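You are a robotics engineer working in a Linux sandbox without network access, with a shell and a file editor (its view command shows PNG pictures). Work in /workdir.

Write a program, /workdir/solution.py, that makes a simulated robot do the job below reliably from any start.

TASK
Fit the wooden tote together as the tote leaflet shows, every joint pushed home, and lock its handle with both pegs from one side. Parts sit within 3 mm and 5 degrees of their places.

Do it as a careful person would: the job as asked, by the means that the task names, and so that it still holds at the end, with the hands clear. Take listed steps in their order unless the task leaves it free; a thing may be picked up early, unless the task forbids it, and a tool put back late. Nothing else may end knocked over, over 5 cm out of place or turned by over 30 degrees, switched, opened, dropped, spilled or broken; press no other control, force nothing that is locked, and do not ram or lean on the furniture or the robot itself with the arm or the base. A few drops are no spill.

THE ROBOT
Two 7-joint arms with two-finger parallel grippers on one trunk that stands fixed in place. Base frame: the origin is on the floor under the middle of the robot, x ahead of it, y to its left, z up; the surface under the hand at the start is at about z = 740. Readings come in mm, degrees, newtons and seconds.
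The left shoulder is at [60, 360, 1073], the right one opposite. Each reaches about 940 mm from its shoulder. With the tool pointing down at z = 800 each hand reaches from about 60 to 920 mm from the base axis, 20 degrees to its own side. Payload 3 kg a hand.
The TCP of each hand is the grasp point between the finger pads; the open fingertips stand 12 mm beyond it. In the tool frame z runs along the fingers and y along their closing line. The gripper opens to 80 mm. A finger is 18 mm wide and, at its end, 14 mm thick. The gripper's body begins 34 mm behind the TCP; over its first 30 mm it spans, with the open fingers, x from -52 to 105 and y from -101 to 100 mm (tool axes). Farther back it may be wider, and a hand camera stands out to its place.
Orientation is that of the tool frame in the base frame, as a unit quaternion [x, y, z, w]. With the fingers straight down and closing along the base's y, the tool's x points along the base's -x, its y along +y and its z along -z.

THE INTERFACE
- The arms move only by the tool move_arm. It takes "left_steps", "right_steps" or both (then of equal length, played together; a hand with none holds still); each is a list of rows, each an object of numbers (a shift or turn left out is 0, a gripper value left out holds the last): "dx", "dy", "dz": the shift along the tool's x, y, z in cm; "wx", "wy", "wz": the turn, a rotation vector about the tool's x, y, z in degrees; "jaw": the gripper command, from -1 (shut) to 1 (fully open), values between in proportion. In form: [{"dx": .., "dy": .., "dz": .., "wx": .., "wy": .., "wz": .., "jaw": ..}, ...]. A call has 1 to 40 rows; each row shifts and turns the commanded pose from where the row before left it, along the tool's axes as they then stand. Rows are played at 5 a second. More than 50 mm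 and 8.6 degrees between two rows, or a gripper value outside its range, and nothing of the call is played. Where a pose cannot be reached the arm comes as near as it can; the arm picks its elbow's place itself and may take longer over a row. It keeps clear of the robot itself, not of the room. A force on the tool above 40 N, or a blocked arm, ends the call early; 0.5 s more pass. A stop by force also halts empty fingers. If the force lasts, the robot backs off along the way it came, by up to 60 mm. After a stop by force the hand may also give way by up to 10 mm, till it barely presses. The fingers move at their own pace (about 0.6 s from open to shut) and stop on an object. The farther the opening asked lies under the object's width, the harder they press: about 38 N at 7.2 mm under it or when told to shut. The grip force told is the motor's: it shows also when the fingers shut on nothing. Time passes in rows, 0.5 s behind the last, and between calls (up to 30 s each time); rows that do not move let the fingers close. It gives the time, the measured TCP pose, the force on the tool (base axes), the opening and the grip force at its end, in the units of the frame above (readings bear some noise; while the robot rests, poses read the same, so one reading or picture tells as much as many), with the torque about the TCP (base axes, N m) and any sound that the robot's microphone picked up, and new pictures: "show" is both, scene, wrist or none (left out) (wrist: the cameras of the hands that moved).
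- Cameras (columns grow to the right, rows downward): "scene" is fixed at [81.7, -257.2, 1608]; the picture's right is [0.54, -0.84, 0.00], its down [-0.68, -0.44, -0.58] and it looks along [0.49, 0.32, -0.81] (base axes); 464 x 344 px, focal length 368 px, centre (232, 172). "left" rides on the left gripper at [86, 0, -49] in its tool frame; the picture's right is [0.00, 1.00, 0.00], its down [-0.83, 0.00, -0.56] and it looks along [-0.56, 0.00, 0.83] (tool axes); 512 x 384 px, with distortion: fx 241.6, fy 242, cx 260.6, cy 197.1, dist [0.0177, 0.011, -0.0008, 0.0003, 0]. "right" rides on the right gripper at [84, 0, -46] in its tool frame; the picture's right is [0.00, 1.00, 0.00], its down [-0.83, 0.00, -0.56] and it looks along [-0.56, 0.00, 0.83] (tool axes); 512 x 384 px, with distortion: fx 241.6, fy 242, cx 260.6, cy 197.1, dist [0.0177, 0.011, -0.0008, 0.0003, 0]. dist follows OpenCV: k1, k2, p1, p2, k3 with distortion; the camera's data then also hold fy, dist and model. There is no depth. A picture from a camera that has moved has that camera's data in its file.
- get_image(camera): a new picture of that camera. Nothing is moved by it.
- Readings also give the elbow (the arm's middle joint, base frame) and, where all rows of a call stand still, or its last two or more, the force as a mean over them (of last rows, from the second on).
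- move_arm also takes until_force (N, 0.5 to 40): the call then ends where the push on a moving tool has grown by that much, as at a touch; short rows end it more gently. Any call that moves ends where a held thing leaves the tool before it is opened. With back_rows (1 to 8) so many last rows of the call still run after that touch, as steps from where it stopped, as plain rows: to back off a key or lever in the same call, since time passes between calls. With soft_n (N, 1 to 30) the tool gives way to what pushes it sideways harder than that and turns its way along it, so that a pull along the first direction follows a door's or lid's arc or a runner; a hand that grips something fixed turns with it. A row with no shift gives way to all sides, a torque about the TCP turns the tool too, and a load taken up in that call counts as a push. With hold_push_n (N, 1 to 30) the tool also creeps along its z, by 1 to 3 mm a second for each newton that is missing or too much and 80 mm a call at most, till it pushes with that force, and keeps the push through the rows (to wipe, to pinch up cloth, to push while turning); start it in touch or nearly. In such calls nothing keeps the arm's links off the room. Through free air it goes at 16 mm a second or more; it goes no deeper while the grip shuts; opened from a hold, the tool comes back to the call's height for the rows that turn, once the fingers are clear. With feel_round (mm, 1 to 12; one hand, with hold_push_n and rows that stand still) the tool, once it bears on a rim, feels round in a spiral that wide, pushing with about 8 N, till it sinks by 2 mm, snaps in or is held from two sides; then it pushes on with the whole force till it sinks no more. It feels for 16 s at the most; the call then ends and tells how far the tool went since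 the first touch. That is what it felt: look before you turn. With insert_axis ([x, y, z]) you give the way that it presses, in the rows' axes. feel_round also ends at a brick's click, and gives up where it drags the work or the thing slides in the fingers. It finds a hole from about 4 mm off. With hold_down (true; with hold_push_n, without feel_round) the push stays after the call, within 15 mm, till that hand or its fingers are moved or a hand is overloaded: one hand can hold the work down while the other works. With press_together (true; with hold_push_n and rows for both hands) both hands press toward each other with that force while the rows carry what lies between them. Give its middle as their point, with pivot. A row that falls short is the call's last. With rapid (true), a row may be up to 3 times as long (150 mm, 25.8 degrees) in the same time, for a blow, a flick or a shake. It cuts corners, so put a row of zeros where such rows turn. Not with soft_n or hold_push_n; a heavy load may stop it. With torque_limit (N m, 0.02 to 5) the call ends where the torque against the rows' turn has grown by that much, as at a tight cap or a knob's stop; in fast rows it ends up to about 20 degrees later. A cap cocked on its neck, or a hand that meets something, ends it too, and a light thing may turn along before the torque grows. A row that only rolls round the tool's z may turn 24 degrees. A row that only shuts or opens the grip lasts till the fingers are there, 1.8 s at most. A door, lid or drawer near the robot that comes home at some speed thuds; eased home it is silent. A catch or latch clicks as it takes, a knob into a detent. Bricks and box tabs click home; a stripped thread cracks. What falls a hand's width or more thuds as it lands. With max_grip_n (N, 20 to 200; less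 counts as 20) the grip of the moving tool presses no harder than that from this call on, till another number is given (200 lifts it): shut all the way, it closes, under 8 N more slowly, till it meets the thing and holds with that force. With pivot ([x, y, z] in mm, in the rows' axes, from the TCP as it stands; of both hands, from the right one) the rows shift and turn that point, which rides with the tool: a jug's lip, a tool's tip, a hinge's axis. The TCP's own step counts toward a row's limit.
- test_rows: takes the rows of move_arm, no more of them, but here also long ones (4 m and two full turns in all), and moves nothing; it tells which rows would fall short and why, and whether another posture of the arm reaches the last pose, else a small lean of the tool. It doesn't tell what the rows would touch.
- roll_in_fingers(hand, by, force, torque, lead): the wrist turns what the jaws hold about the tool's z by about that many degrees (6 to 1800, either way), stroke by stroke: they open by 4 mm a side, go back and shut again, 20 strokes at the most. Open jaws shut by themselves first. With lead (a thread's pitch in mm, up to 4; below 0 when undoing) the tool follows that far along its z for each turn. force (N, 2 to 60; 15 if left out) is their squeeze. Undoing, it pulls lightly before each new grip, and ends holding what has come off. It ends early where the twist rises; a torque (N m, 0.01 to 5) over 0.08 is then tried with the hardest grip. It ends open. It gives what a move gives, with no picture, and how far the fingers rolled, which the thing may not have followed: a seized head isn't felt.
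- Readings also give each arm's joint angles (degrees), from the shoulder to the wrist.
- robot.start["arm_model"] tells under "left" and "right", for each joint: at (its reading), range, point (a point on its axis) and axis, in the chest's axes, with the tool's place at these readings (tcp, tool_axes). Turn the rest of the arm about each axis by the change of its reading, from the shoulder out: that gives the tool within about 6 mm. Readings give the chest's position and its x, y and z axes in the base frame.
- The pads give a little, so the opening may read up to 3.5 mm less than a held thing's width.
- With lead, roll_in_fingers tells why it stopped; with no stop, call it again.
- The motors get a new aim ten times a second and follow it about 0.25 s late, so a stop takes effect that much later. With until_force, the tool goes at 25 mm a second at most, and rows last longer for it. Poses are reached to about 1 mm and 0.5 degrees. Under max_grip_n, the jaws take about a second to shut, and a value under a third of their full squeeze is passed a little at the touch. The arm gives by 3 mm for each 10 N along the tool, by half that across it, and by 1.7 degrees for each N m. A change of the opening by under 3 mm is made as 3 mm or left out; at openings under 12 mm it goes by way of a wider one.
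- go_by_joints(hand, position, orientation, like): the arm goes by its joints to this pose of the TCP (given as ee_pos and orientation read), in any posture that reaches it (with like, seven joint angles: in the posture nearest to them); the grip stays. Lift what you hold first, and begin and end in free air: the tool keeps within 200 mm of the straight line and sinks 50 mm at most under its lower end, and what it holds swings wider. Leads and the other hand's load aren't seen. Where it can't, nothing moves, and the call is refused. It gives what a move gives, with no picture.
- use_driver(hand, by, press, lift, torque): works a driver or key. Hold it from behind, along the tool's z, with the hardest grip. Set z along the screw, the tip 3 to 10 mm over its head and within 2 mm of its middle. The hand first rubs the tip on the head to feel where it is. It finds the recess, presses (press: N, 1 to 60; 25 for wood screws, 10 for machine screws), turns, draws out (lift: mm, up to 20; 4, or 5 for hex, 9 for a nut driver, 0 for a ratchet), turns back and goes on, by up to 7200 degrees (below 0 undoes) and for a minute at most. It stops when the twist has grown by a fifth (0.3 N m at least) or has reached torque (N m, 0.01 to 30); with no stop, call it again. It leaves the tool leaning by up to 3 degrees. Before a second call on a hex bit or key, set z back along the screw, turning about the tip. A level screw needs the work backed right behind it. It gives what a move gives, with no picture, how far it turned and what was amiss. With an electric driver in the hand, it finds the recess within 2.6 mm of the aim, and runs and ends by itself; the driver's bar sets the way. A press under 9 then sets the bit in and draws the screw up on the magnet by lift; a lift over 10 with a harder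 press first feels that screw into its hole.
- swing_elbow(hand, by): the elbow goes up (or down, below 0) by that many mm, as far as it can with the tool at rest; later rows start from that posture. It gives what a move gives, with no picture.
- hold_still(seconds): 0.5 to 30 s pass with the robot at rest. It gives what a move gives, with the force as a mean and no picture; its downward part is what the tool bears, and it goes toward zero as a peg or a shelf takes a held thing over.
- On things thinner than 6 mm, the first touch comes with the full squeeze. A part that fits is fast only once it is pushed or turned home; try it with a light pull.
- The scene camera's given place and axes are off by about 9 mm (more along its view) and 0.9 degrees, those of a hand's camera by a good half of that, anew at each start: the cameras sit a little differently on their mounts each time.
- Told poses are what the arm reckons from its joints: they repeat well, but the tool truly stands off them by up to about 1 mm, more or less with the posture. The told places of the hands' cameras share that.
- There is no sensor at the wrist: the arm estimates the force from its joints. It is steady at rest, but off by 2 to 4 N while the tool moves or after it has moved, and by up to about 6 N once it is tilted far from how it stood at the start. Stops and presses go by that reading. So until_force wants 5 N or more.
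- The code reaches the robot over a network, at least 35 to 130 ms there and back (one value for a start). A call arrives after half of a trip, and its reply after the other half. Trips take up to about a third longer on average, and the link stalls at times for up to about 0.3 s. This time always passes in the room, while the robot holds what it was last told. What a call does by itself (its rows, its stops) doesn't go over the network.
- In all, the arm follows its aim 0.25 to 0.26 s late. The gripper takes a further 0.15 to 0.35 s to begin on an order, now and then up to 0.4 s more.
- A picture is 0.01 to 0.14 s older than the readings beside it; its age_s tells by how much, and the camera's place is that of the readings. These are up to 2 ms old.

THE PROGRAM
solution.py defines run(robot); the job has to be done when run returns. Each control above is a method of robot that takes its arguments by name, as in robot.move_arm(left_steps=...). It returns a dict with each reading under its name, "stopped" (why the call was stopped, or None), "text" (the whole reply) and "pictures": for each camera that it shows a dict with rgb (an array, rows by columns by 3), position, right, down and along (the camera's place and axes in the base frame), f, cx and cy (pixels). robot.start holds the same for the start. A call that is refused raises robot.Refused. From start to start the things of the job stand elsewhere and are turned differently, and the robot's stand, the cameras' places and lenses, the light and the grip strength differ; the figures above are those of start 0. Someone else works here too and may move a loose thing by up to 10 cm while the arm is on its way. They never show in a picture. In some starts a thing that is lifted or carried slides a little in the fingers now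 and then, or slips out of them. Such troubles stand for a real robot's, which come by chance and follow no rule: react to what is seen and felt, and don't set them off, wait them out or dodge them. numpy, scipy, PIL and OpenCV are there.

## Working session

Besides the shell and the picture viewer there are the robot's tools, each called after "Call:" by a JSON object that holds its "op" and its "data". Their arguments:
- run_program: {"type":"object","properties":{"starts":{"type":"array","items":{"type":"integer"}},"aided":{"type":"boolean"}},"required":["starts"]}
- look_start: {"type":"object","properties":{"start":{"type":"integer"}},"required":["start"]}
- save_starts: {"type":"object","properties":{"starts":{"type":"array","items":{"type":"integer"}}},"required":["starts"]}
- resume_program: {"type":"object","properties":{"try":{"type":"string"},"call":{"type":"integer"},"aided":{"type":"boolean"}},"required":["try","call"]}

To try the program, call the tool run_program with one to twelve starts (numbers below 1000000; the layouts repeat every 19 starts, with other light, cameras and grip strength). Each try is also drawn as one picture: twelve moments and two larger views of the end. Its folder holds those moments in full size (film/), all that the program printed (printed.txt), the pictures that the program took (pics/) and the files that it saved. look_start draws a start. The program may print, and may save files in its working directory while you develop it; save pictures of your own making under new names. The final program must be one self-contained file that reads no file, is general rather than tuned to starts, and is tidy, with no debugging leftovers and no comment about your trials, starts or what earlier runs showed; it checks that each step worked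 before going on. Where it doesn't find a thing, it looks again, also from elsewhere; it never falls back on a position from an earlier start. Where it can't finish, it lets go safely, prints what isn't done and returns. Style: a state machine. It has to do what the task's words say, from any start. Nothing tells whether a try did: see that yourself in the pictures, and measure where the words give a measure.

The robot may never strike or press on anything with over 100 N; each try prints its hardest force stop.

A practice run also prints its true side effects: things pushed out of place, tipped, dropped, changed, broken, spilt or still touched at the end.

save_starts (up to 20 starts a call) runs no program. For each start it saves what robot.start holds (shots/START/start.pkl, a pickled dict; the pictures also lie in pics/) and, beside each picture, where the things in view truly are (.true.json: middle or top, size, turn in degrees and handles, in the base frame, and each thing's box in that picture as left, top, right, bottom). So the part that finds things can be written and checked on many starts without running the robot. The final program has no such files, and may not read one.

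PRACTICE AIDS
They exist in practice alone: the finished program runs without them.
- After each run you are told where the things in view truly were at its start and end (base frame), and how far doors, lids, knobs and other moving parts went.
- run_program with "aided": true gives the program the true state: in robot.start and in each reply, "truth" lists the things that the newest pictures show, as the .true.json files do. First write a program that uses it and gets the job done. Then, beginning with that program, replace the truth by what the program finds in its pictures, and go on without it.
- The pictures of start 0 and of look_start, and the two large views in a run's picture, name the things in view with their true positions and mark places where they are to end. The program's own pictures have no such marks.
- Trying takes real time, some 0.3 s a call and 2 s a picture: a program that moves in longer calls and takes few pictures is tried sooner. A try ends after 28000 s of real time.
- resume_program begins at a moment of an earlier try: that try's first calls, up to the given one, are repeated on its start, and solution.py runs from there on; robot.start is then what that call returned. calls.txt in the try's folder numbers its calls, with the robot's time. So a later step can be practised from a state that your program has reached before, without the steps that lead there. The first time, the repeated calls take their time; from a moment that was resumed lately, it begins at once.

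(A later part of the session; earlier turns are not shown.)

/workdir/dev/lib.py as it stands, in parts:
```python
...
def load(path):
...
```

```bash
cd /workdir && cat src/50_job* | sed -n 416,820p
```

```text
    def grasp(self, arm, far, hands=()):
        """Look at the part on the way down to it, and shut the fingers on it.  False if there turns out to be no room for that."""
        part, grip = self.part, arm.grip
        arm.jaws(grip.opening)
        way, before = grip.way(part.place(), 0, far), part.pose
        self.swing_over(arm, way[1], self.room.posture(arm, way)[1])
        views = [arm.look()]
        for distance in (far, 35):
            self.come_down(arm, *grip.way(part.place(), distance))
            views.append(arm.look())
            if self.refit(views, part, hands) < 0.6 or agreement(views[-1], part, [*self.room.things, *hands]) < 0.5:
                part.pose = before
                raise Trouble(f"the {part.kind} is not where it was")
        onset, back = grip.way(part.place(), 0, far)
        if min(self.room.hand_room(onset, grip.opening, [part]), clearance(hand_shape(grip.opening), onset, hands)) < 1:
            arm.line(back)
            self.room.failed[grip] += 1
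            return False
        if arm.line(onset, 10, until_force=12):
            arm.jaws(0)
            log("  gap", arm.gap, arm.force)
        if abs(arm.gap - grip.width) > 3:
            self.room.failed[grip] += 1
            raise Trouble(f"the fingers did not get round the {part.kind}")
        return True

    def fetch(self):
        """Grip the part and lift it."""
        arm, part, grip = self.arm, self.part, self.arm.grip
        self.park(self.other(arm))
        if not self.grasp(arm, 90):
            return self.choose
        self.origin, stands = part.pose, [thing for thing in self.touching(part) if thing.kind in ("long stand", "short stand")]
        part.pose, part.holder, arm.load = inv(grip.tool), arm, part
        if stands and 1.5 < slant(self.origin) < 25 and abs(self.origin[2, 1]) < 0.1:
            arm.line(levelled(part.shape, self.origin) @ grip.tool, 2)
        low = arm.aim
        if arm.line(shift(z=40) @ low, 10) and arm.line(shift(z=90) @ low):
            view = arm.look()
            self.in_hand(view)
            if all(self.stays(stand, view) for stand in stands):
                return self.bring if self.meeting is None else self.choose
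        self.check_grip()
        arm.line(low, 10, until_force=8)
        self.let_go()
        self.room.failed[grip] += 1
        raise Trouble(f"the {part.kind} did not come free")

    def stays(self, stand, view):
        """Whether a stand has stayed on the table, as far as the view tells."""
        body = Body([copy.copy(stand)], NUDGED)
        fit([view], [body], [thing for thing in self.room.things if thing is not stand], COARSE)
        log("  stand", told(body))
        return body.match > 0.45 or body.count < 80

    def let_go(self):
        arm, part = self.arm, self.part
        arm.jaws(arm.grip.width + 8)
        part.pose, part.holder, arm.load = part.place(), None, None

    def pass_on(self):
        """Hold the part out in the air and take it over with the other hand."""
        giver, taker, part = self.arm, self.other(self.arm), self.part
        self.park(taker)
        self.go(giver, self.meeting @ inv(part.pose))
        self.check_grip()
        if self.grasp(taker, 130, [Thing("hand", giver.pose, hand_shape(round(giver.gap)))]):
            giver.jaws(giver.grip.opening)
            part.pose, part.holder, taker.load, giver.load, self.arm = inv(taker.grip.tool), taker, part, None, taker
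            giver.line(giver.aim @ shift(z=-120), 15)
            self.park(giver)
            self.in_hand(taker.look())
        return self.choose

    def set_down(self):
        """Put the held part down on a free place on the table."""
        arm = self.arm = next(arm for arm in self.arms if arm.load)
        self.part = arm.load
        self.troubles += 1
        self.park(self.other(arm))
        _, tool, joints = plan_rest(self.room, arm)
        if tool is not None:
            self.travel(arm, shift(z=30) @ tool, joints)
        arm.line(shift(z=TABLE - 4 - self.outline(arm, arm.aim)[:, 2].min()) @ arm.aim, 4, until_force=6)
        self.let_go()
        arm.line(shift(*90 * way_out(arm.aim)) @ arm.aim, 10)
        return self.carry_on()

    def check_grip(self):
        if self.arm.gap < self.arm.grip.width - 4:
            raise Trouble(f"the {self.part.kind} slipped out of the fingers")

    def in_hand(self, view):
        """Find how the part lies between the pads: it can slide and pivot on them, and is seldom cocked out of their plane.

        If it is not seen well, it is taken to lie as before.
        """
        self.check_grip()
        part, others, lid = self.part, self.room.things, self.part.kind == "lid"
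        before, body = part.pose, Body([part], LID_IN_HAND if lid else IN_HAND, part.pose @ self.arm.grip.tool)
        frame, (x, _, z, _, pivot, _) = body.frame, untwist(body.frame)
        body.first = flat = twist(np.array([x, 0, z, 0, pivot, 0]))
        fit([view], [body], others, COARSE)
        if body.match < 0.75:
            down = view.tool[2, :3] * (-1, 0, -1)
            slides = [shift(*down * slide + y * Y) @ flat @ turn(Y, pivot) for slide in range(0, 26, 2) for y in (-1, 0, 1) for pivot in np.arange(-30, 31, 1.5)]
            better_fit([view], body, slides, others, 4, FINE)
        if body.match < 0.7:
            tips = [start @ turn(X, a) @ turn(Z, b) for start in (frame, body.frame) for a, b in itertools.product(range(-8, 9, 2), repeat=2)]
            body.play = COCKED
            better_fit([view], body, tips, others, 6)
        body.first = np.eye(4)
        log("  in hand", view.id, told(body), self.arm.gap)
        if body.match < (0.42 if lid else 0.62):
            part.pose = before
        elif part.kind == "peg":
            part.pose = part.pose @ turn(X, np.degrees(np.arctan(part.pose[1, 2] / part.pose[1, 1])))

    # ------------------------------------------------------------ lining a part up

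    def level_tote(self):
        """The tote as a body to be fitted, set level on the table."""
        tote = Body(self.tote, NUDGED)
        tote.first = footing(self.tote[0].pose) @ shift(z=18)
        tote.put(tote.first)
        return tote

    def sight(self, views, tote):
        """Take one more picture, and find both the held part and the tote."""
        views.append(self.arm.look())
        self.in_hand(views[-1])
        self.find_tote(views, tote)

    def find_tote(self, views, tote):
        """Fit the tote where it was, or else as it may have been nudged."""
        before = tote.frame
        fit(views, [tote], self.room.things, COARSE)
        if tote.match < 0.75:
            nudges = [before @ shift(x, y) @ turn(Z, yaw) for x, y in itertools.product(range(-10, 11, 2), repeat=2) for yaw in range(-4, 5)]
            best_fit(views[-1:], tote, [tote.frame, *nudges], self.room.things, 4)
        log("  tote", told(tote), check(self.tote[0]))
        if tote.match < 0.58:
            raise Trouble("the tote is not where it was")

    def find_fork(self, view):
        """An end board has some play, so a peg's hole is placed by the top of its own fork."""
        seat = footing(self.home()) @ shift(z=18 + self.seat[2, 3])
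        fork = Body([Thing("fork top", seat)], np.array([2, 1.5, 0.1, 0.05, 0.05, 0.3]))
        frames = [seat @ shift(x, y) for x, y in itertools.product(np.arange(-4, 4.1, 0.25), repeat=2)]
        best_fit([view], fork, frames, [Thing("peg", self.part.place())], 6, FINE[2:])
        log("  fork", view.id, told(fork))
        Body(self.tote, NUDGED).put((fork.frame if fork.match > 0.6 else seat) @ inv(self.seat))

    def tool_for(self, distance, up=0):
        """The tool's pose with the held part that far short of its seat."""
        return shift(z=up) @ short_of(self.part.kind, self.home(), distance) @ inv(self.part.pose)

    def near_side(self):
        """1 if the arm's shoulder lies on the positive side across the joint, else -1."""
        return np.sign(apply(inv(self.home()), self.arm.chain.points[0])[1])

    def overlook(self):
        """A pose above the seat from which the camera looks down on the nearer joint."""
        kind = self.part.kind
        tool = self.tool_for(TRAVEL[kind] + (-14 if kind == "peg" else 5), 50)
        aside = 65 * self.near_side() * self.home()[:3, 1] if kind == "handle" else 0
        return shift(*unit(tool[:3, 0] * (1, 1, 0)) * (40 if kind in ("side", "handle") else 0) + aside) @ tool

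    def bring(self):
        """Carry the part over its joint."""
        self.park(self.other(self.arm))
        _, joints = self.room.posture(self.arm, [self.tool_for(0), self.tool_for(TRAVEL[self.part.kind], 40)])
        self.travel(self.arm, self.overlook(), joints)
        return self.align

    def align(self):
        """Bring the part square before its joint, by sight."""
        arm, peg = self.arm, self.part.kind == "peg"
        views, tote, hover = [], self.level_tote(), TRAVEL[self.part.kind] + (8 if peg else 12)
        self.sight(views, tote)
        cost, self.short, _ = put_costs(self.room, self.part, inv(self.part.pose), arm.grip.width, self.home())[0]
        if cost > NO_WAY:
            raise Trouble(f"the {self.part.kind} has turned too far in the fingers")
        if peg:
            self.steady(inv(self.part.pose))
            self.find_fork(arm.look())
        if not (arm.path([self.tool_for(hover, 43), shift(z=2) @ self.tool_for(hover) @ turn(Z, 1.3)], 15) and arm.line(self.tool_for(hover))):
            raise Trouble(f"the {self.part.kind} met something before its joint")
        for _ in range(2):
            if peg:
                self.in_hand(arm.look())
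            else:
                self.sight(views, tote)
            miss = untwist(inv(arm.pose) @ self.tool_for(hover))
            log("  askew", miss * [1, 1, 1, 57, 57, 57])
            if np.degrees(np.linalg.norm(miss[3:])) < 0.3:
                break
            arm.settle(arm.aim @ twist(miss))
        for distance in (6, 3):
            arm.line(shift(*self.axes() @ ((0, 0, TRAVEL[self.part.kind] + distance) - self.tip())) @ arm.aim, 8)
        self.goal, self.idle = shift(*self.axes()[:, 2] * -self.tip()[2]) @ arm.aim @ self.part.pose, arm.rest()
        log("    from", self.tip())
        return self.pin if peg else self.insert

    def steady(self, tool):
        """Hold the tote down with the other hand, or the peg would shove it away."""
        arm, helper = self.arm, self.other(self.arm)
        _, touch, joints = plan_hold(self.room, helper, self.tote[0].pose, self.home(), stroke(arm, arm.joints, tool, self.home()))
        if touch is None:
            raise Trouble("the other hand can't hold the tote")
        log("  hold", round(_, 1), show(touch))
        helper.jaws(0)
        self.travel(helper, shift(z=40) @ touch, joints)
        self.bear(helper, touch, HOLD)

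    def let_up(self):
        """Take the other hand off the tote."""
        helper = self.other(self.arm)
        if not parked(helper):
            helper.line(shift(z=40) @ helper.aim, 8)
            self.park(helper)

    # ------------------------------------------------------------ putting a part in

    def axes(self):
        return self.home()[:3, :3] @ joint_axes(self.part.kind)

    def tip(self):
        """How far the leading edge of the held part stands from home, in the joint's axes."""
        lead = LEADS[self.part.kind]
        return (apply(self.arm.pose @ self.part.pose, lead) - apply(self.home(), lead)) @ self.axes()

    def advance(self, *stops, **options):
        """Aim the leading edge at these places in turn.  True if it got to the last one freely."""
        arm = self.arm
        arm.path([shift(*self.axes() @ stop) @ self.goal @ inv(self.part.pose) for stop in stops], 5, rest=2, **options)
        lag = self.tip()[2] - stops[-1][2] + self.resistance() / STIFFNESS
        log("    ", np.array(stops[-1]), self.tip(), ((arm.force - self.idle) @ self.axes()).round(1), round(lag, 1))
        self.check_grip()
        return not arm.stopped and lag < 2.3

    def resistance(self):
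        return (self.arm.force - self.idle) @ self.axes()[:, 2]

    def shifted(self):
        """Look how far the part has moved in the fingers; it is aimed by its new place from then on."""
        part, held = self.part, self.part.pose
        self.in_hand(self.arm.look())
        moved = np.abs(apply(inv(held) @ part.pose, part.shape.bounds) - part.shape.bounds).max()
        if moved < 0.7:
            part.pose = held
        return moved

    def insert(self):
        """Lower the part into its joint.  Where it lands on an edge, lift it a little and try beside that."""
        arm, kind, aside = self.arm, self.part.kind, np.zeros(2)
        if kind == "handle":
            seat = self.home()
            lead, side = np.sign(arm.pose[:3, 0] @ seat[:3, 0]), self.near_side()
            for way in FORKING:
                arm.path([seat @ tipped(lead, side, *stop) @ inv(seat) @ self.goal @ inv(self.part.pose) for stop in way], 4, rest=2)
                log("    roll", way[-1], self.tip(), ((arm.force - self.idle) @ self.axes()).round(1))
            if self.shifted() > 3.5:
                raise Trouble("the handle caught on a fork")
        for catch, along, taps in STAGES[kind]:
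            stops = [(*aside, catch + 4)] if catch < TRAVEL[kind] else []
            for aside in aside + (along, 0) + np.array(taps):
                if self.advance(*stops, (*aside, catch + 2), (*aside, catch - 3.7)):
                    if catch < 10 or self.advance((*aside, max(catch - 9, self.short))):
                        break
                stops = [(*aside, catch + 3)]
                self.advance(*stops)
                if catch == TRAVEL[kind]:       # it hangs free here, so any miss of its aim is the arm's own
                    self.goal = shift(*0.7 * self.axes()[:, :2] @ (aside - self.tip()[:2])) @ self.goal
                self.shifted()
            else:
                raise Trouble(f"the {kind} did not go in")
        if not self.advance((*aside, max(self.short, 2)), until_force=10) and self.tip()[2] > self.short + 6:
            raise Trouble(f"the {kind} stuck in its joint")
        if not self.short:
            for depth in (-4, -6.5, -9):
                self.advance((*aside, depth))
                if self.resistance() > SEAT and self.tip()[2] < 1.5:
                    break
            self.advance((*aside, 0))
        return self.release

    def pin(self):
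        """Push the peg through fork and handle.  If it catches early, draw it back and try beside that."""
        mouth = TRAVEL["peg"]
        for aside in PROBES:
            if (short := self.push_peg(aside)) < mouth - 28:
                self.advance((*aside, short - 1))
                return self.release
            self.advance((*aside, mouth + 5))
            self.shifted()
        raise Trouble("the peg did not go in")

    def push_peg(self, aside):
        """Push the peg on in small steps till it sticks, and sway it where it meets the handle.  It gives how far it is from home."""
        mouth, sway, sways = TRAVEL["peg"], 0, [2.5, -2.5, 4.5, -4.5]
        distance = mouth + 3
        self.advance((*aside, distance + 2), (*aside, distance))
        while distance > -16:
            if self.resistance() < (CATCH if distance > 0 else PUSH):
                distance -= 2 if self.resistance() > 2 or not 4 < distance < mouth - 6 else 3.5
                sway *= distance > mouth - 30
            elif sways and mouth - 28 <= self.tip()[2] < mouth - 12:
                sway = sways.pop(0)
            else:
                return self.tip()[2]
            self.advance((aside[0], aside[1] + sway, distance))
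        raise Trouble("the peg missed the fork")

    def release(self):
        arm = self.arm
        self.let_go()
        if self.part.kind == "peg":
            arm.line(shift(*8 * self.axes()[:, 2]) @ arm.aim, 8)
            self.let_up()
        arm.line(shift(z=70) @ arm.aim, 15)
        return self.check

    def check(self):
        """Look whether the part is home."""
        part, kind, view = self.part, self.part.kind, self.arm.look()
        self.find_tote([view], self.level_tote())
        if kind == "peg":
            self.find_fork(view)
        part.pose = self.home()
        body = Body([part], IN_HOLE if kind == "peg" else IN_JOINT)
        fit([view], [body], self.room.things, COARSE)
        if body.match < 0.75 or kind == "peg":
            frames = [short_of(kind, self.home(), distance) @ turn(Y, pivot)
                      for distance in range(TRAVEL[kind] + 2) for pivot in ([0] if kind == "peg" else range(-12, 13, 2))]
            best_fit([view], body, frames, self.room.things, 4)
        short = shortfall(kind, part.pose, self.home())
        log("  seated", view.id, told(body), check(part), "short", round(short, 1), true_peg(self))
        if body.match < 0.55:
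            part.pose = self.home()
            raise Trouble(f"the {kind} is not seen in its joint")
        if short < (0.7 if kind == "peg" else 2.5) + 0.4 * self.presses:
            part.pose = self.home()
            self.tote.append(part)
            self.room.failed.clear()
            return self.choose
        if self.presses >= 5:
            raise Trouble(f"the {kind} does not go home")
        return self.press

    def press(self):
        """Push the part home with the shut fingers."""
        part, kind, seat = self.part, self.part.kind, self.home()
        self.presses += 1
        cost, *press = plan_press(self.room, {self.arm: 0, self.other(self.arm): 4}, part, [seat, part.pose], pushes(kind))
        if not press:
            raise Trouble(f"there is no way to press the {kind} home")
        self.arm, tool, joints = press
        arm, start = self.arm, short_of(kind, seat, shortfall(kind, part.pose, seat) + 7) @ tool
        log("  press", arm.hand)
        self.park(self.other(arm))
        arm.jaws(0)
        self.travel(arm, shift(z=70) @ start, joints)
        if not (arm.line(shift(z=25) @ start) and arm.line(start, 8, until_force=10)):
            raise Trouble(f"the fingers met something at the {kind}")
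        if kind == "peg":
            self.steady(tool)
        arm.line(short_of(kind, seat, -10) @ tool, 2 if kind == "peg" else 4, until_force=PUSH if kind == "peg" else 18)
        log("    pressed", apply(inv(seat) @ arm.pose @ inv(tool), np.zeros(3)), arm.force)
        arm.line(short_of(kind, arm.aim @ inv(tool), 8) @ tool, 8)
        self.let_up()
        arm.line(shift(z=70) @ short_of(kind, seat, 10) @ tool, 15)
        return self.check

    # ------------------------------------------------------------ troubles and the end

    def recover(self):
        """Get the hands free of the work."""
        for arm in self.arms:
            arm.rest()
            if arm.load and arm.gap < arm.grip.width - 4:
                log("LOST", arm.load.kind, show(arm.pose), "from", show(self.origin))
                arm.load.pose, arm.load.holder, arm.load = self.origin, None, None
            if not (arm.load or parked(arm)) and arm.grip and 3 < arm.gap < arm.grip.opening - 3:
                arm.jaws(arm.grip.opening)
        arm, part = self.arm, self.arm.load
        self.room.failed[arm.grip] += bool(part)
        if part and self.meeting is None and in_joint(part.kind, part.place(), self.home(), 15):
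            arm.line(shift(*self.axes()[:, 2] * (TRAVEL[part.kind] + 20 - shortfall(part.kind, part.place(), self.home()))) @ arm.aim, 6)
        for arm in (self.other(self.arm), self.arm):
            if not parked(arm):
                arm.line(shift(*70 * way_out(arm.aim)) @ arm.aim, 10)
                self.park(arm)
        return self.carry_on()

    def carry_on(self):
        """After a trouble: look at everything anew, or else give up."""
        if self.troubles < PATIENCE:
            return self.search if self.surveyed else self.survey
        return self.set_down if any(arm.load for arm in self.arms) else self.finish

    def finish(self):
        for arm in self.arms:
            self.park(arm)
```

```bash
cd /workdir && cat src/40_plan*
```

```text
# ---------------------------------------------------------------- planning

HAND_BODY = [block(-20, 20, -103, 103, -60, -34), block(-27, 27, -103, 103, -80, -60), block(-33, 33, -103, 103, -106, -80),
             block(-52, -20, -18, 18, -82, -41), block(74, 113, -14, 14, -86, -48), block(27, 86, -14, 14, -100, -70),
             block(-47, 47, -47, 47, -240, -106), block(-90, 90, -47, 47, -150, -112), block(-47, 47, -90, 90, -150, -112)]
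LEAFLET_LEAN = np.radians(27)
TALLEST = TABLE + 160
AMPLE = 14.0        # a clearance beyond which more is no better


@functools.cache
def hand_shape(gap):
    """The hand, with the space that its fingers sweep as they shut."""
    return Shape(None, [*HAND_BODY, *finger_blocks(gap), block(-9, 9, -gap / 2 - 1, gap / 2 + 1, -8, 12)], pitch=8.0)


def clearance(shape, pose, things):
    """Least distance of a solid at that pose from the things, up to AMPLE."""
    least = AMPLE
    for thing in things:
        seen = inv(thing.pose) @ pose
        if np.linalg.norm(seen[:3, 3]) > shape.radius + thing.shape.radius + AMPLE:
            continue
        for solid, points in ((thing.shape, apply(seen, shape.points)), (shape, apply(inv(seen), thing.shape.points))):
            near = ((points > solid.bounds[0] - least) & (points < solid.bounds[1] + least)).all(1)
            least = solid.distance(points[near]).min(initial=least)
    return least


def cramp(room):
    """The cost of a clearance."""
    return np.inf if room < 2.5 else 3 * (max(AMPLE - room, 0) / (AMPLE - 2.5)) ** 3


def gap_between(balls, others):
    """The gap between two skeletons."""
    return np.linalg.norm(balls[:, None] - others, axis=2).min() - 2 * GIRTH


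def crowding(balls, others):
    return cramp(gap_between(balls, others) / 4)


class Room:
    """What the arms have to keep clear of."""

    def __init__(self, things):
        self.things = things
        self.wall, self.leaflet, self.bare = 540, 820, None
        self.failed = collections.Counter()     # how often each grip has gone wrong

    def measure(self, plan):
        """Take the wall, the leaflets and the bare table top from the views."""
        self.wall, self.leaflet = plan.wall(), plan.leaflet()
        covered = [apply(thing.pose, thing.shape.grid)[:, :2] for thing in self.things]
        self.bare = cKDTree(np.vstack([plan.bare(), *covered]))

    def copy(self):
        room = copy.copy(self)
        room.things = [copy.copy(thing) for thing in self.things]
        return room

    def box(self):
        """The space in which a part may lie."""
        return block(WORKTOP[0], self.leaflet, WORKTOP[2], self.wall - 10, TABLE, TALLEST + 20)

    def table_room(self, thing, pose):
        """Clearance of a thing that rests at that pose; there is none off the table or on something unknown."""
        if self.bare.query(apply(pose, thing.shape.grid)[:, :2])[0].max() > 12:
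            return 0
        others = [other for other in self.things if other is not thing and other.holder is None]
        return min(self.free(apply(pose, thing.shape.points)), clearance(thing.shape, pose, others))

    def free(self, points):
        """Least distance of the points from the wall and the leaflets."""
        x, y, z = points.T
        ahead = (self.leaflet - x) * np.cos(LEAFLET_LEAN) + (z - TABLE).clip(None, 360) * np.sin(LEAFLET_LEAN)
        return min(ahead.min(), self.wall - 8 - y.max())

    def hand_room(self, tool, gap, spare=()):
        """Clearance of the hand at that pose; the spare things are not counted."""
        shape = hand_shape(round(gap))
        points = apply(tool, shape.points)
        things = [thing for thing in self.things if thing.holder is None and thing not in spare]
        return min(self.free(points), points[:, 2].min() - TABLE + 4, clearance(shape, tool, things))

    def arm_room(self, arm, joints):
        """Clearance of the forearm and the wrist."""
        balls = arm.chain.skeleton(joints)[:-len(HAND_BALLS)]
        low = balls[balls[:, 2] < TALLEST + GIRTH + 40]
        gaps = [thing.shape.distance(apply(inv(thing.pose), low)).min() for thing in self.things if len(low) and thing.holder is None]
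        return min(self.free(balls[:9]) - 75, min(gaps, default=np.inf) - GIRTH)

    def posture(self, arm, poses, other=None):
        """The easiest posture in which the arm passes through these poses, clear of the other arm's skeleton.

        It gives the strain and the joints at the last pose.
        """
        best = np.inf, None
        for swivel in (0, -30, 30):
            for joints in arm.chain.postures(poses[0], swivel):
                strain = 0
                for pose in poses:
                    joints = arm.chain.solve(pose, joints, swivel)
                    if joints is None or (room := self.arm_room(arm, joints)) < 0:
                        break
                    crowd = 0 if other is None else crowding(arm.chain.skeleton(joints), other)
                    strain = max(strain, arm.chain.strain(joints) + (max(0, 40 - room) / 20) ** 2 + crowd)
                else:
                    if strain < best[0]:
                        best = strain, joints
            if best[0] < 0.6:
                break
        return best


class Grip:
    """A way to hold a part: the tool's pose in the part's frame, and how the open hand stands off that as it closes."""

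    def __init__(self, point, yaw, tilt, width, opening, cost=0.0, aside=0, lean=0, face=np.eye(4)):
        self.tool = shift(*point) @ face @ turn(Z, yaw) @ DOWN @ turn(Y, tilt)
        self.onset = self.tool @ shift(y=aside) @ turn(X, lean)
        self.width, self.opening = width, opening + 2 * abs(aside)
        self.cost = cost + (tilt / 35) ** 2 + abs(aside) / 12 + abs(lean) / 7
        self.name = point, yaw, tilt, aside, lean

    def way(self, pose, *distances):
        """The open hand's poses at these distances from a part at that pose."""
        return [shift(*distance * way_out(pose @ self.tool)) @ pose @ self.onset for distance in distances]


def way_out(tool):
    """The direction along the pads that is nearest to straight up."""
    return unit(Z - tool[2, 1] * tool[:3, 1])


def grabs(points, faces, yaws, width, high):
    """Grips across a part that lies with one of these faces up, with the TCP that high over the points.  It may stay cocked in them."""
    return [Grip(point + (high + abs(tilt) / 9) * face[:3, 2], 0, tilt, width, min(width + 24, 80), abs(lean) / 5, face=face @ turn(Z, yaw) @ turn(X, lean))
            for point, face, yaw, tilt, lean in itertools.product(points, faces, yaws, (0, -20, 20, -40, 40), (0, -15, 15))]


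def mirrored(pairs):
    return sorted({(side * a, side * b) for a, b in pairs for side in (-1, 1)})


TILTS = (-30, -15, 0, 15, 30)
GRIPS = {
    "end": [Grip((0, 0, 113), yaw, tilt, 60, 80) for yaw in (-90, 90) for tilt in TILTS],
    "side": [Grip((x, 0, 42), yaw, tilt, 12, 28, (x / 45) ** 2 + (tilt < 0)) for x in (-66, -16, 0, 16, 66) for yaw in (0, 180) for tilt in TILTS],
    "divider": [Grip((x * side, 0, 49), 90 - 90 * side, tilt, 12, 26, (x / 45) ** 2) for side in (-1, 1)
                for x, tilt in ((26, 45), (30, 40), (36, 35), (42, 30), (48, 25), (56, 20), (62, 15), (62, 10))],
    "lid": [Grip((0, 0, 22), yaw, tilt, 20, 40, 0, *offset) for yaw in range(0, 360, 15) for tilt in TILTS
            for offset in mirrored([(0, 0), (14, 0), (12, 10)])],
    "handle": [Grip((x, 0, 7), yaw, tilt, 26, 42, (x / 45) ** 2, *offset) for x in (-70, -35, 0, 35, 70) for yaw in (0, 180)
               for tilt in (0, 20) for offset in mirrored([(0, 0), (10, 0), (18, 0), (6, 10), (14, 10), (6, 18), (14, 18)])],
    "peg": [Grip((-13.5 - tilt / 9, 0, high), 180, tilt, 18, 28, high / 2 + abs(offset[0]) / 8, *offset) for tilt in (-15, 0, 15, 30) for high in (0, 5)
            for offset in mirrored([(0, 0), (10, 0), (0, 10), (0, 20), (10, 10), (10, 20), (-10, 20)])],
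}
FLAT = turn(X, 90), turn(X, -90)
GRABS = {       # for a part that has fallen over; it then has to be passed to the other hand
    "end": grabs([70 * Z, 85 * Z], FLAT, (-90, 90), 60, 5) + grabs([-11 * Z], FLAT, (-90, 90), 50, 5),
    "side": grabs([(x, 0, 28) for x in (-119, -78, -56, 56, 78, 119)], FLAT, (0, 180), 56, 8),
    "divider": grabs([(x, 0, 28) for x in (-63, -34, -15, 15, 34, 63)], FLAT, (0, 180), 56, 8),
    "lid": grabs([y * Y for y in (-25, 0, 25)], [turn(X, 180)], (-90, 90), 62, 13.5),
    "handle": grabs([x * X for x in (-70, -35, 35, 70)], FLAT, (0, 180), 30, 2),
    "peg": grabs([56 * X], [turn(Y, 90)], range(0, 360, 45), 8, 0),
}

ORDER = ("end", "side", "divider", "lid", "handle", "peg")
SEATS = {       # in the floor's frame
    "end": [shift(x) @ turn(Z, 90) for x in (-100, 100)],
    "side": [shift(0, y) for y in (-50, 50)],
    "divider": [shift(x) @ turn(Z, 90) for x in (-38, 38)],
    "lid": [shift(z=56)],
    "handle": [shift(z=120)],
    "peg": [shift(x, -30 * side, 120) @ turn(Z, 90 * side) for side in (-1, 1) for x in (-100, 100)],
}
TRAVEL = {"end": 17, "side": 56, "divider": 56, "lid": 6, "handle": 30, "peg": 64}      # from first touch to home
LEADS = {"end": -17 * Z, "side": 14 * Z, "divider": 14 * Z, "lid": -6 * Z, "handle": -15 * Z, "peg": 64 * X}   # what goes in first
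NO_WAY = 100.0      # the cost of what can't be done


def joint_axes(kind):
    """Two ways aside and the way out of a joint, in its seat's frame."""
    return np.array([Z, Y, -X]).T if kind == "peg" else np.eye(3)


def short_of(kind, seat, distance):
    """A part's pose that far short of its seat."""
    return seat @ shift(*distance * joint_axes(kind)[:, 2])


def shortfall(kind, pose, seat):
    """How far the outer of a part's two ends stands from home along its way in."""
    ends = SHAPES[kind].bounds * X
    return ((apply(inv(seat) @ pose, ends) - ends) @ joint_axes(kind)[:, 2]).max()


def in_joint(kind, pose, seat, beyond=-4):
    """Whether a part stands in line with its seat, and no more than beyond mm short of entering it."""
    *aside, out = apply(inv(seat), pose[:3, 3]) @ joint_axes(kind)
    lined_up = abs(pose[:3, 0] @ seat[:3, 0]) > 0.96 and pose[:3, 2] @ seat[:3, 2] > 0.96
    return lined_up and np.linalg.norm(aside) < 10 + max(beyond, 0) and -8 < out < TRAVEL[kind] + max(beyond, -TRAVEL[kind] / 4)


def righted(kind, pose):
    """Of the poses in which a part looks the same, the most upright one."""
    rolls = {"peg": range(360), "handle": (0, 180)}.get(kind, (0,))
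    return min((pose @ turn(X, roll) for roll in rolls), key=slant)


def lying(thing):
    """The level pose of a thing that stands the right way up on the bare table, or else None."""
    level = footing(thing.pose) @ shift(z=-thing.shape.bounds[0, 2])
    return level if thing.holder is None and max(apart(level, thing.pose)) < 3 else None


def levelled(shape, pose):
    """The pose of a board that hangs askew in its stand, turned level about the rail that bears it."""
    first, last = apply(pose, shape.bounds * X)
    pivot = first + (last - first) * np.clip((TABLE + 20 - first[2]) / (last[2] - first[2] + 1e-6), 0, 1)
    return shift(*pivot) @ turn(Z, heading(pose)) @ shift(-apply(inv(pose), pivot)[0])


def open_seats(tote, kind):
    """The free seats for that kind, in the floor's frame.  The second peg goes in from the side of the first."""
    taken = [inv(tote[0].pose) @ thing.pose for thing in tote if thing.kind == kind]
    seats = [seat for seat in SEATS[kind] if all(apart(seat, pose)[0] > 65 for pose in taken)]
    return [seat for seat in seats if kind != "peg" or all(seat[1, 3] * pose[1, 3] > 0 for pose in taken)]


def fingertips(point, yaw, tilt):
    """The tool's pose with the lowest edge of the shut fingers at that point."""
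    return Grip(point, yaw, tilt, 0, 0).tool @ shift(9 * np.sign(tilt), 0, -12)


def stroke(arm, joints, tool, seat):
    """The arm's skeleton at both ends of a peg's way in; tool is the tool's pose in the peg's frame."""
    ends = [arm.chain.solve(short_of("peg", seat, distance) @ tool, joints, joints[2]) for distance in (0, TRAVEL["peg"] + 6)]
    return np.vstack([arm.chain.skeleton(end) for end in (joints, *ends) if end is not None])


def plan_hold(room, arm, floor, seat, worker):
    """How the arm can best hold the tote down by its handle, as near the middle as may be, while a peg goes into the seat.

    worker is the skeleton of the arm that pushes the peg.  It gives the cost, the tool's pose and the joints.
    """
    best, side = (np.inf, None, None), -np.sign(apply(inv(floor), seat[:3, 3])[0])
    holds = []
    for along, tilt, yaw in itertools.product((25, 45, 70), (0, -20, 20, -40, 40, -55, 55), range(0, 360, 30)):
        tool = floor @ fingertips((side * along, 0, 135), yaw, tilt)
        holds.append(((tilt / 50) ** 2 + (along / 45) ** 2 + crowding(apply(tool, HAND_BALLS), worker), tool))
    for cost, tool in sorted(holds, key=lambda hold: hold[0]):
        if cost < best[0] and (cost := cost + cramp(room.hand_room(shift(z=AMPLE) @ tool, 0))) < best[0]:
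            strain, joints = room.posture(arm, [shift(z=60) @ tool, tool], worker)
            best = min(best, (cost + strain, tool, joints), key=lambda hold: hold[0])
    return best


def hold_costs(room, arms, floor, seat):
    """For each arm that could push a peg into the seat, what it costs the other to hold the tote down."""
    costs, tools = {}, [Grip((-13.5, 0, 0), 180, tilt, 18, 28).tool for tilt in (0, 15, -15, 30)]
    for (arm, helper), tool in itertools.product((arms, arms[::-1]), tools):
        if arm not in costs:
            _, joints = room.posture(arm, [short_of("peg", seat, TRAVEL["peg"]) @ tool, seat @ tool])
            if joints is not None:
                costs[arm] = plan_hold(room, helper, floor, seat, stroke(arm, joints, tool, seat))[0]
    return costs


def pick_cost(room, part, grip):
    """What it costs to set the open hand round a part."""
    if (part.pose @ grip.onset)[2, 2] > -0.5:
        return np.inf
    return grip.cost + 4 * room.failed[grip] + cramp(room.hand_room(part.pose @ grip.onset, grip.opening, [part]))


def put_costs(room, part, tool, width, seat):
    """For each way round that the part may go in: the cost, how far above its seat it has to be let go, and that seat."""
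    peg = part.kind == "peg"
    slack = 3 * peg + 2.5 * bool(part.holder)
    if tool[2, 2] > -0.4:
        return [(np.inf, 0, seat)]
    return [(*min((short / 7 + cramp(room.hand_room(shift(z=short) @ pose @ tool, width + 8, [part]) + slack), short)
                  for short in ((10, 14, 18, 23) if part.kind == "divider" else (0,))), pose)
            for pose in ([seat] if peg else [seat, seat @ turn(Z, 180)])]


def put_posture(room, arm, kind, tool, seat):
    return room.posture(arm, [seat @ tool, shift(z=40) @ short_of(kind, seat, TRAVEL[kind]) @ tool])


def plan_move(room, arms, part, seat):
    """The cheapest way to bring the part to the seat; arms tells which may do it, and at what extra cost.

    It is (cost, arm, grip, the seat as the part will stand, how far above that it has to be let go).
    """
    holder, best = part.holder, (NO_WAY,)
    for grip in [holder.grip] if holder else sorted(GRIPS[part.kind], key=lambda grip: grip.cost):
        if grip.cost > best[0]:
            break
        pick, tool = (0, inv(part.pose)) if holder else (pick_cost(room, part, grip), grip.tool)
        puts = put_costs(room, part, tool, grip.width, seat) if pick < best[0] else []
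        for arm, extra in arms.items():
            if holder not in (None, arm) or all(pick + extra + put[0] >= best[0] for put in puts):
                continue
            extra += 0 if holder else pick + room.posture(arm, grip.way(part.pose, 0, 90))[0]
            for cost, short, pose in puts:
                if cost + extra < best[0]:
                    move = cost + extra + put_posture(room, arm, part.kind, tool, pose)[0], arm, grip, pose, short
                    best = min(best, move, key=lambda move: move[0])
    return best


def plan_meeting(room, giver, held, taker, grip):
    """Where in the air a part can best be passed on: the cost and the part's pose.  held is the giver's tool in the part's frame."""
    up = unit(-held[:3, 2] - grip.tool[:3, 2])
    ahead = giver.side * unit(np.cross(apply(held, -150 * Z) - apply(grip.tool, -150 * Z), up))
    level, best = np.eye(4), (np.inf, None)
    level[:3, :3] = ahead, np.cross(up, ahead), up
    for x, yaw, pitch in itertools.product((480, 560), (0, -35, 35, -70, 70), (0, -25, 25)):
        pose = shift(x, 0, TALLEST + 150) @ turn(Z, yaw) @ turn(Y, pitch) @ level @ shift(*-(held + grip.tool)[:3, 3] / 2)
        cost, joints = room.posture(giver, [pose @ held])
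        if cost < best[0] and way_out(pose @ grip.tool) @ (pose @ grip.tool)[:3, 2] < -0.7:
            cost += room.posture(taker, grip.way(pose, 0, 130), giver.chain.skeleton(joints)[:-len(HAND_BALLS)])[0]
            hand = Thing("hand", pose @ held, hand_shape(60))
            cost += cramp(min(clearance(hand_shape(grip.opening), tool, [hand]) for tool in grip.way(pose, 25, 50, 90)))
            best = min(best, (cost, pose), key=lambda meeting: meeting[0])
    return best


def plan_relay(room, arms, part, seats):
    """The cheapest way to pick a part up as it lies, or hold it as it is held, and pass it to the other hand for one of the seats.

    It is (cost, giver, its grip, the taker's grip, the part's pose as it is passed).
    """
    holder, options, best = part.holder, [], (NO_WAY,)
    for giver, taker in (arms, arms[::-1]):
        if holder:
            picks = [(0, holder.grip, inv(part.pose))] * (giver is holder)
        else:
            picks = [(cost + room.posture(giver, grab.way(part.pose, 0, 90))[0], grab, grab.tool)
                     for grab in GRABS[part.kind] + GRIPS[part.kind][::3] if (cost := pick_cost(room, part, grab)) < NO_WAY]
        picks = sorted(picks, key=lambda pick: pick[0])[:30]
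        puts = [(grip.cost + min(cost + put_posture(room, taker, part.kind, grip.tool, pose)[0] if cost < NO_WAY else cost
                                 for seat in seats for cost, _, pose in put_costs(room, part, grip.tool, grip.width, seat)), grip)
                for grip in GRIPS[part.kind] if picks and np.allclose(grip.onset, grip.tool)]
        for (pick, grab, held), (put, grip) in itertools.product(picks, puts):
            if pick + put < NO_WAY:
                between = clearance(hand_shape(grip.opening), grip.tool, [Thing("hand", held, hand_shape(grab.opening))])
                options.append((pick + put + 4 * room.failed[grip] + cramp(between - 4), giver, grab, held, taker, grip))
    for cost, giver, grab, held, taker, grip in sorted(options, key=lambda option: option[0])[:40]:
        if cost < best[0] - 1:
            extra, meeting = plan_meeting(room, giver, held, taker, grip)
            best = min(best, (cost + extra, giver, grab, grip, meeting), key=lambda relay: relay[0])
    return best


def plan_rest(room, arm):
    """The best place on the table for what the arm holds, with its gripped side up: the cost, the tool's pose and the joints."""
    part, others, best = arm.load, [thing for thing in room.things if thing.holder is None], (NO_WAY, None, None)
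    face = min((turn(X, roll) for roll in range(0, 360, 90)), key=lambda face: (face @ inv(part.pose))[2, 2])
    low = TABLE + 0.5 - apply(face, part.shape.bounds)[:, 2].min()
    for x, y, yaw in itertools.product(range(380, 760, 40), range(-240, 480, 40), range(0, 360, 30)):
        pose = shift(x, y, low) @ turn(Z, yaw) @ face
        tool, cost = pose @ inv(part.pose), np.hypot(x - 520, y - 150 * arm.side) / 100
        if cost < best[0] and (cost := cost + cramp(room.table_room(part, pose))) < best[0]:
            about = min(room.hand_room(shift(z=AMPLE) @ tool, 80), clearance(hand_shape(80), tool, others) - 4)
            if (cost := cost + cramp(about)) < best[0]:
                strain, joints = room.posture(arm, [tool, shift(z=60) @ tool])
                best = min(best, (cost + strain, tool, joints), key=lambda rest: rest[0])
    return best


def plan_step(room, arms, tote, kind):
    """Share the open seats among the loose parts of that kind.  Gives (part, seat, move) for each, the easiest first."""
    floor, parts = tote[0].pose, [thing for thing in room.things if thing.kind == kind and thing not in tote]
    seats, moves = open_seats(tote, kind), {}
    for s, seat in enumerate(seats):
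        extras = hold_costs(room, arms, floor, floor @ seat) if kind == "peg" else dict.fromkeys(arms, 0)
        moves.update({(part, s): plan_move(room, extras, part, floor @ seat) for part in parts})
    shares = [[(part, floor @ seats[s], moves[part, s]) for part, s in zip(parts, order)]
              for order in itertools.permutations(range(len(seats)), len(parts))
              if kind != "peg" or len({seats[s][1, 3] for s in order}) == 1]
    best = min(shares, key=lambda steps: sum(move[0] for _, _, move in steps))
    return sorted(best, key=lambda step: step[2][0])


def rehearse(room, arms, way, kinds):
    """The worst cost of a move for each of these kinds, if the job were done with the floor shifted by way."""
    room, costs = room.copy(), {}
    tote = room.things[:1]
    tote[0].pose = shift(*way) @ tote[0].pose
    for kind in ORDER:
        if kind in kinds:
            costs[kind] = max(move[0] for _, _, move in plan_step(room, arms, tote, kind))
        for part, seat in zip([thing for thing in room.things if thing.kind == kind], SEATS[kind]):
            part.pose, part.holder = tote[0].pose @ seat, None
            tote.append(part)
    return costs


def crown(thing):
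    """A level frame where fingertips that are lowered over the middle of a thing meet it, in the thing's own frame."""
    pose = thing.pose
    middle = apply(pose, thing.shape.bounds.mean(0))
    spots = middle + np.array(list(itertools.product((-12, 0, 12), (-12, 0, 12), np.arange(-20, 100, 0.5))))
    top = spots[thing.shape.distance(apply(inv(pose), spots)) < 0.3, 2].max(initial=middle[2])
    return inv(pose) @ shift(*middle[:2], top) @ turn(Z, heading(pose))


def plan_press(room, arms, part, poses, tools):
    """The easiest of these ways to bear on a part with shut fingers, at these poses of it; arms tells the extra cost of each.

    tools are the tool's poses in the part's frame, with their costs.  It gives the cost, the arm, that pose and the joints.
    """
    best = (np.inf,)
    for cost, tool in tools:
        cost += cramp(min(room.hand_room(pose @ tool, 0, [part]) for pose in poses) + 3)
        for arm, extra in arms.items():
            if cost + extra < best[0]:
                strain, joints = room.posture(arm, [poses[0] @ tool, shift(z=70) @ poses[-1] @ tool])
                best = min(best, (cost + extra + strain, arm, tool, joints), key=lambda press: press[0])
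    return best


def from_above(top):
    """Ways to set the shut fingers on a level frame, with their costs."""
    return [((tilt / 20) ** 2, top @ fingertips((0, 0, 0), yaw, tilt)) for tilt in (0, 15, -15, 30) for yaw in (0, 90, 180, 270)]


def pushes(kind):
    """Ways to push a part home with the shut fingers, with their costs."""
    if kind == "peg":
        return [((tilt / 20) ** 2, Grip((-16, 0, -5), 180, tilt, 0, 0).tool @ shift(-9, 0, -12)) for tilt in (0, 15, -15, 30)]
    return from_above(shift(20 * (kind == "end"), 0, 15 if kind == "handle" else SHAPES[kind].bounds[1, 2]))


def plan_drag(room, arms, thing, way):
    free = {arm: 0 for arm in arms if not arm.load}
    return plan_press(room, free, thing, [shift(*way) @ thing.pose, thing.pose], from_above(crown(thing)))


def drag_ways(room, arms, thing):
    """The shifts by which a thing on the table can be dragged, the short ones first."""
    here = min(room.table_room(thing, thing.pose), 6)
    for distance, angle in itertools.product((25, 40, 60, 90), np.arange(12) * np.pi / 6):
        way = distance * np.array([np.cos(angle), np.sin(angle), 0])
        rooms = [room.table_room(thing, shift(*share * way) @ thing.pose) for share in (0.25, 0.5, 0.75, 1)]
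        if min(rooms) > here - 0.5 and rooms[-1] > 6 and plan_drag(room, arms, thing, way)[0] < NO_WAY:
            yield way


def elbow_room(room, arms, part, way):
    """How freely a hand could come straight down round a part that lay flat, that much further on."""
    x, y, _ = apply(part.pose, part.shape.bounds.mean(0)) + way
    tools = [shift(x, y, TABLE + 22) @ turn(Z, heading(part.pose) + yaw + 90 * (part.kind in ("end", "lid"))) @ DOWN for yaw in (0, 180)]
    return max(room.hand_room(tool, 80, [part]) - min(20, *[room.posture(arm, [tool])[0] for arm in arms]) for tool in tools)
```

```bash
cd /workdir && grep -h "REFUSED" runs/05*/log.txt | cut -c1-330 | head -30; python - <<'E'
import pickle,glob
s=pickle.load(open(sorted(glob.glob('shots/*/start.pkl'))[0],'rb'))
print(s['arm_model']['left']['range'], s['arm_model']['right']['range'])
E
```

```text
    REFUSED it found no way there; nothing moved [14.9 47.2 -0.6 67.9 20.7 50.3 98.8] [  40.08   29.24   -0.01   99.23   -7.32   32.28 -163.14] [ 836.1 -122.9  966.5] yaw 86.18 tilt [19.64  9.46] [621.41 106.65 967.91] yaw 28.78 tilt [19.43  0.08]
    REFUSED it found no way there; nothing moved [ 20.7  48.7   0.   65.2  19.6  51.1 101.2] [  49.13   40.25    0.01   81.08   -1.1    38.18 -177.08] [812.3 -38.5 967.9] yaw 90.92 tilt [19.62  9.24] [579.66 239.06 968.56] yaw 46.92 tilt [20.06 -0.09]
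    REFUSED it found no way there; nothing moved [20.4 35.7  0.7 87.3 21.9 42.4 97.5] [  49.11   29.41   -0.     99.35   -1.31   30.76 -176.83] [757.9 -61.4 968.1] yaw 90.92 tilt [19.62  9.24] [540.34 193.75 968.56] yaw 46.92 tilt [20.06 -0.09]
    REFUSED it found no way there; nothing moved [ -1.9  51.5   1.1  50.6  16.1 114.4  26.6] [ 29.96   9.75   0.02 125.9  -66.12  21.11 -90.34] [702.3 311.1 996.2] yaw -154.05 tilt [36.83  0.27] [595.1   43.76 994.61] yaw 1.36 tilt [36.64  0.14]
    REFUSED it found no way there; nothing moved [ 38.6  11.   -0.1 125.1 -51.   47.1 -67.2] [39.32 45.28  0.   73.35 37.75 48.97 99.94] [548.9 -62.  960.4] yaw -37.23 tilt [33.65  0.15] [640.37 193.32 959.97] yaw 97.16 tilt [31.25 -0.  ]
    REFUSED it found no way there; nothing moved [ 46.4  -0.1 -15.1 142.4 -67.9  21.2 -83.2] [34.15 47.73 -0.   67.87 37.59 58.83 90.  ] [502.5 -83.3 959.7] yaw -4.12 tilt [32.71  0.22] [669.27 150.53 959.97] yaw 105.77 tilt [31.52  0.  ]
    REFUSED it found no way there; nothing moved [-10.5 -54.5  -0.3 122.   -0.2 111.9 -10.8] [ 25.     3.29  -0.02 136.62 -35.34  -5.86 -58.24] [ 260.3  399.8 1340.4] yaw 180.00 tilt [-0.46  0.11] [ 582.12   47.48 1049.36] yaw 60.25 tilt [ 0.07 40.51]
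    REFUSED it found no way there; nothing moved [ -1.6  50.3   0.4  52.6  16.2 112.9  26.1] [ 29.93   9.8    0.02 125.81 -63.22  21.37 -93.06] [702.2 312.  995.4] yaw -154.04 tilt [36.28  0.15] [596.13  44.7  995.12] yaw 1.39 tilt [35.85 -0.02]
    REFUSED it found no way there; nothing moved [-10.5 -54.   -0.3 121.8  -0.3 112.3 -10.9] [ 35.42   1.04  -0.   127.63 -13.59  83.09 -19.25] [ 261.   400.2 1339.8] yaw 179.89 tilt [ 0.11 -0.  ] [419.65 160.54 993.9 ] yaw 119.82 tilt [32.08 -0.07]
    REFUSED it found no way there; nothing moved [ -2.2  38.7  -0.3  74.3  -6.   85.5 -28.5] [  32.22    4.04    0.01  143.21  -12.91  -15.38 -159.8 ] [724.8 408.8 970.9] yaw 151.91 tilt [18.64 -3.62] [ 543.93   18.31 1029.53] yaw -20.87 tilt [41.72  7.99]
    REFUSED it found no way there; nothing moved [ -2.2  26.6  -0.1  94.   -6.2  77.8 -27.5] [  32.12   -4.54   -0.    154.42  -11.34  -17.97 -161.53] [665.2 404.  970.6] yaw 151.91 tilt [18.64 -3.62] [ 494.91   52.91 1029.53] yaw -20.87 tilt [41.72  7.99]
    REFUSED it found no way there; nothing moved [ -2.2  16.4   0.  109.6  -6.4  72.5 -26.8] [  31.25  -14.09   -0.04  165.07  -12.7   -19.12 -160.93] [604.7 399.9 970.7] yaw 151.91 tilt [18.64 -3.62] [ 445.89   87.51 1029.53] yaw -20.87 tilt [41.72  7.99]
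    REFUSED it found no way there; nothing moved [-10.6 -54.2  -0.3 121.9  -0.3 112.3 -10.8] [  32.23    4.04    0.01  143.19  -12.89  -15.32 -159.92] [ 259.9  400.1 1339.8] yaw 180.00 tilt [0. 0.] [ 543.95   18.26 1029.45] yaw -21.05 tilt [41.71  7.9 ]
    REFUSED it found no way there; nothing moved [-10.4 -62.8  -0.3 124.4  -0.2 118.4 -10.6] [  32.13   -4.54   -0.    154.41  -11.32  -17.9  -161.66] [ 200.9  388.3 1339.3] yaw -179.89 tilt [-0.  0.] [ 494.93   52.86 1029.45] yaw -21.05 tilt [41.71  7.9 ]
    REFUSED it found no way there; nothing moved [ -71.3   16.6   99.6  133.5  -70.7    5.7 -116.1] [-11.31 -54.18  -0.   121.86  -0.01 112.33 -11.34] [ 548.7   26.2 1099.5] yaw -20.94 tilt [41.69  7.83] [ 260.  400. 1340.] yaw 180.00 tilt [-0.  0.]
    REFUSED it found no way there; nothing moved [ 17.2  -7.1   2.1 145.1   0.1  41.7  18.7] [ 36.06   4.17  -0.02 142.67   3.75 -15.81   8.25] [ 485.1 -211.6  960. ] yaw -179.43 tilt [-0.46 -0.12] [ 549.12  -15.31 1036.2 ] yaw -161.73 tilt [-42.44   8.18]
[[-164.0, 164.0], [-99.0, 99.0], [-164.0, 164.0], [6.0, 174.0], [-164.0, 164.0], [-33.0, 179.0], [-209.0, 119.0]] [[-164.0, 164.0], [-99.0, 99.0], [-164.0, 164.0], [6.0, 174.0], [-164.0, 164.0], [-33.0, 179.0], [-209.0, 119.0]]
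```

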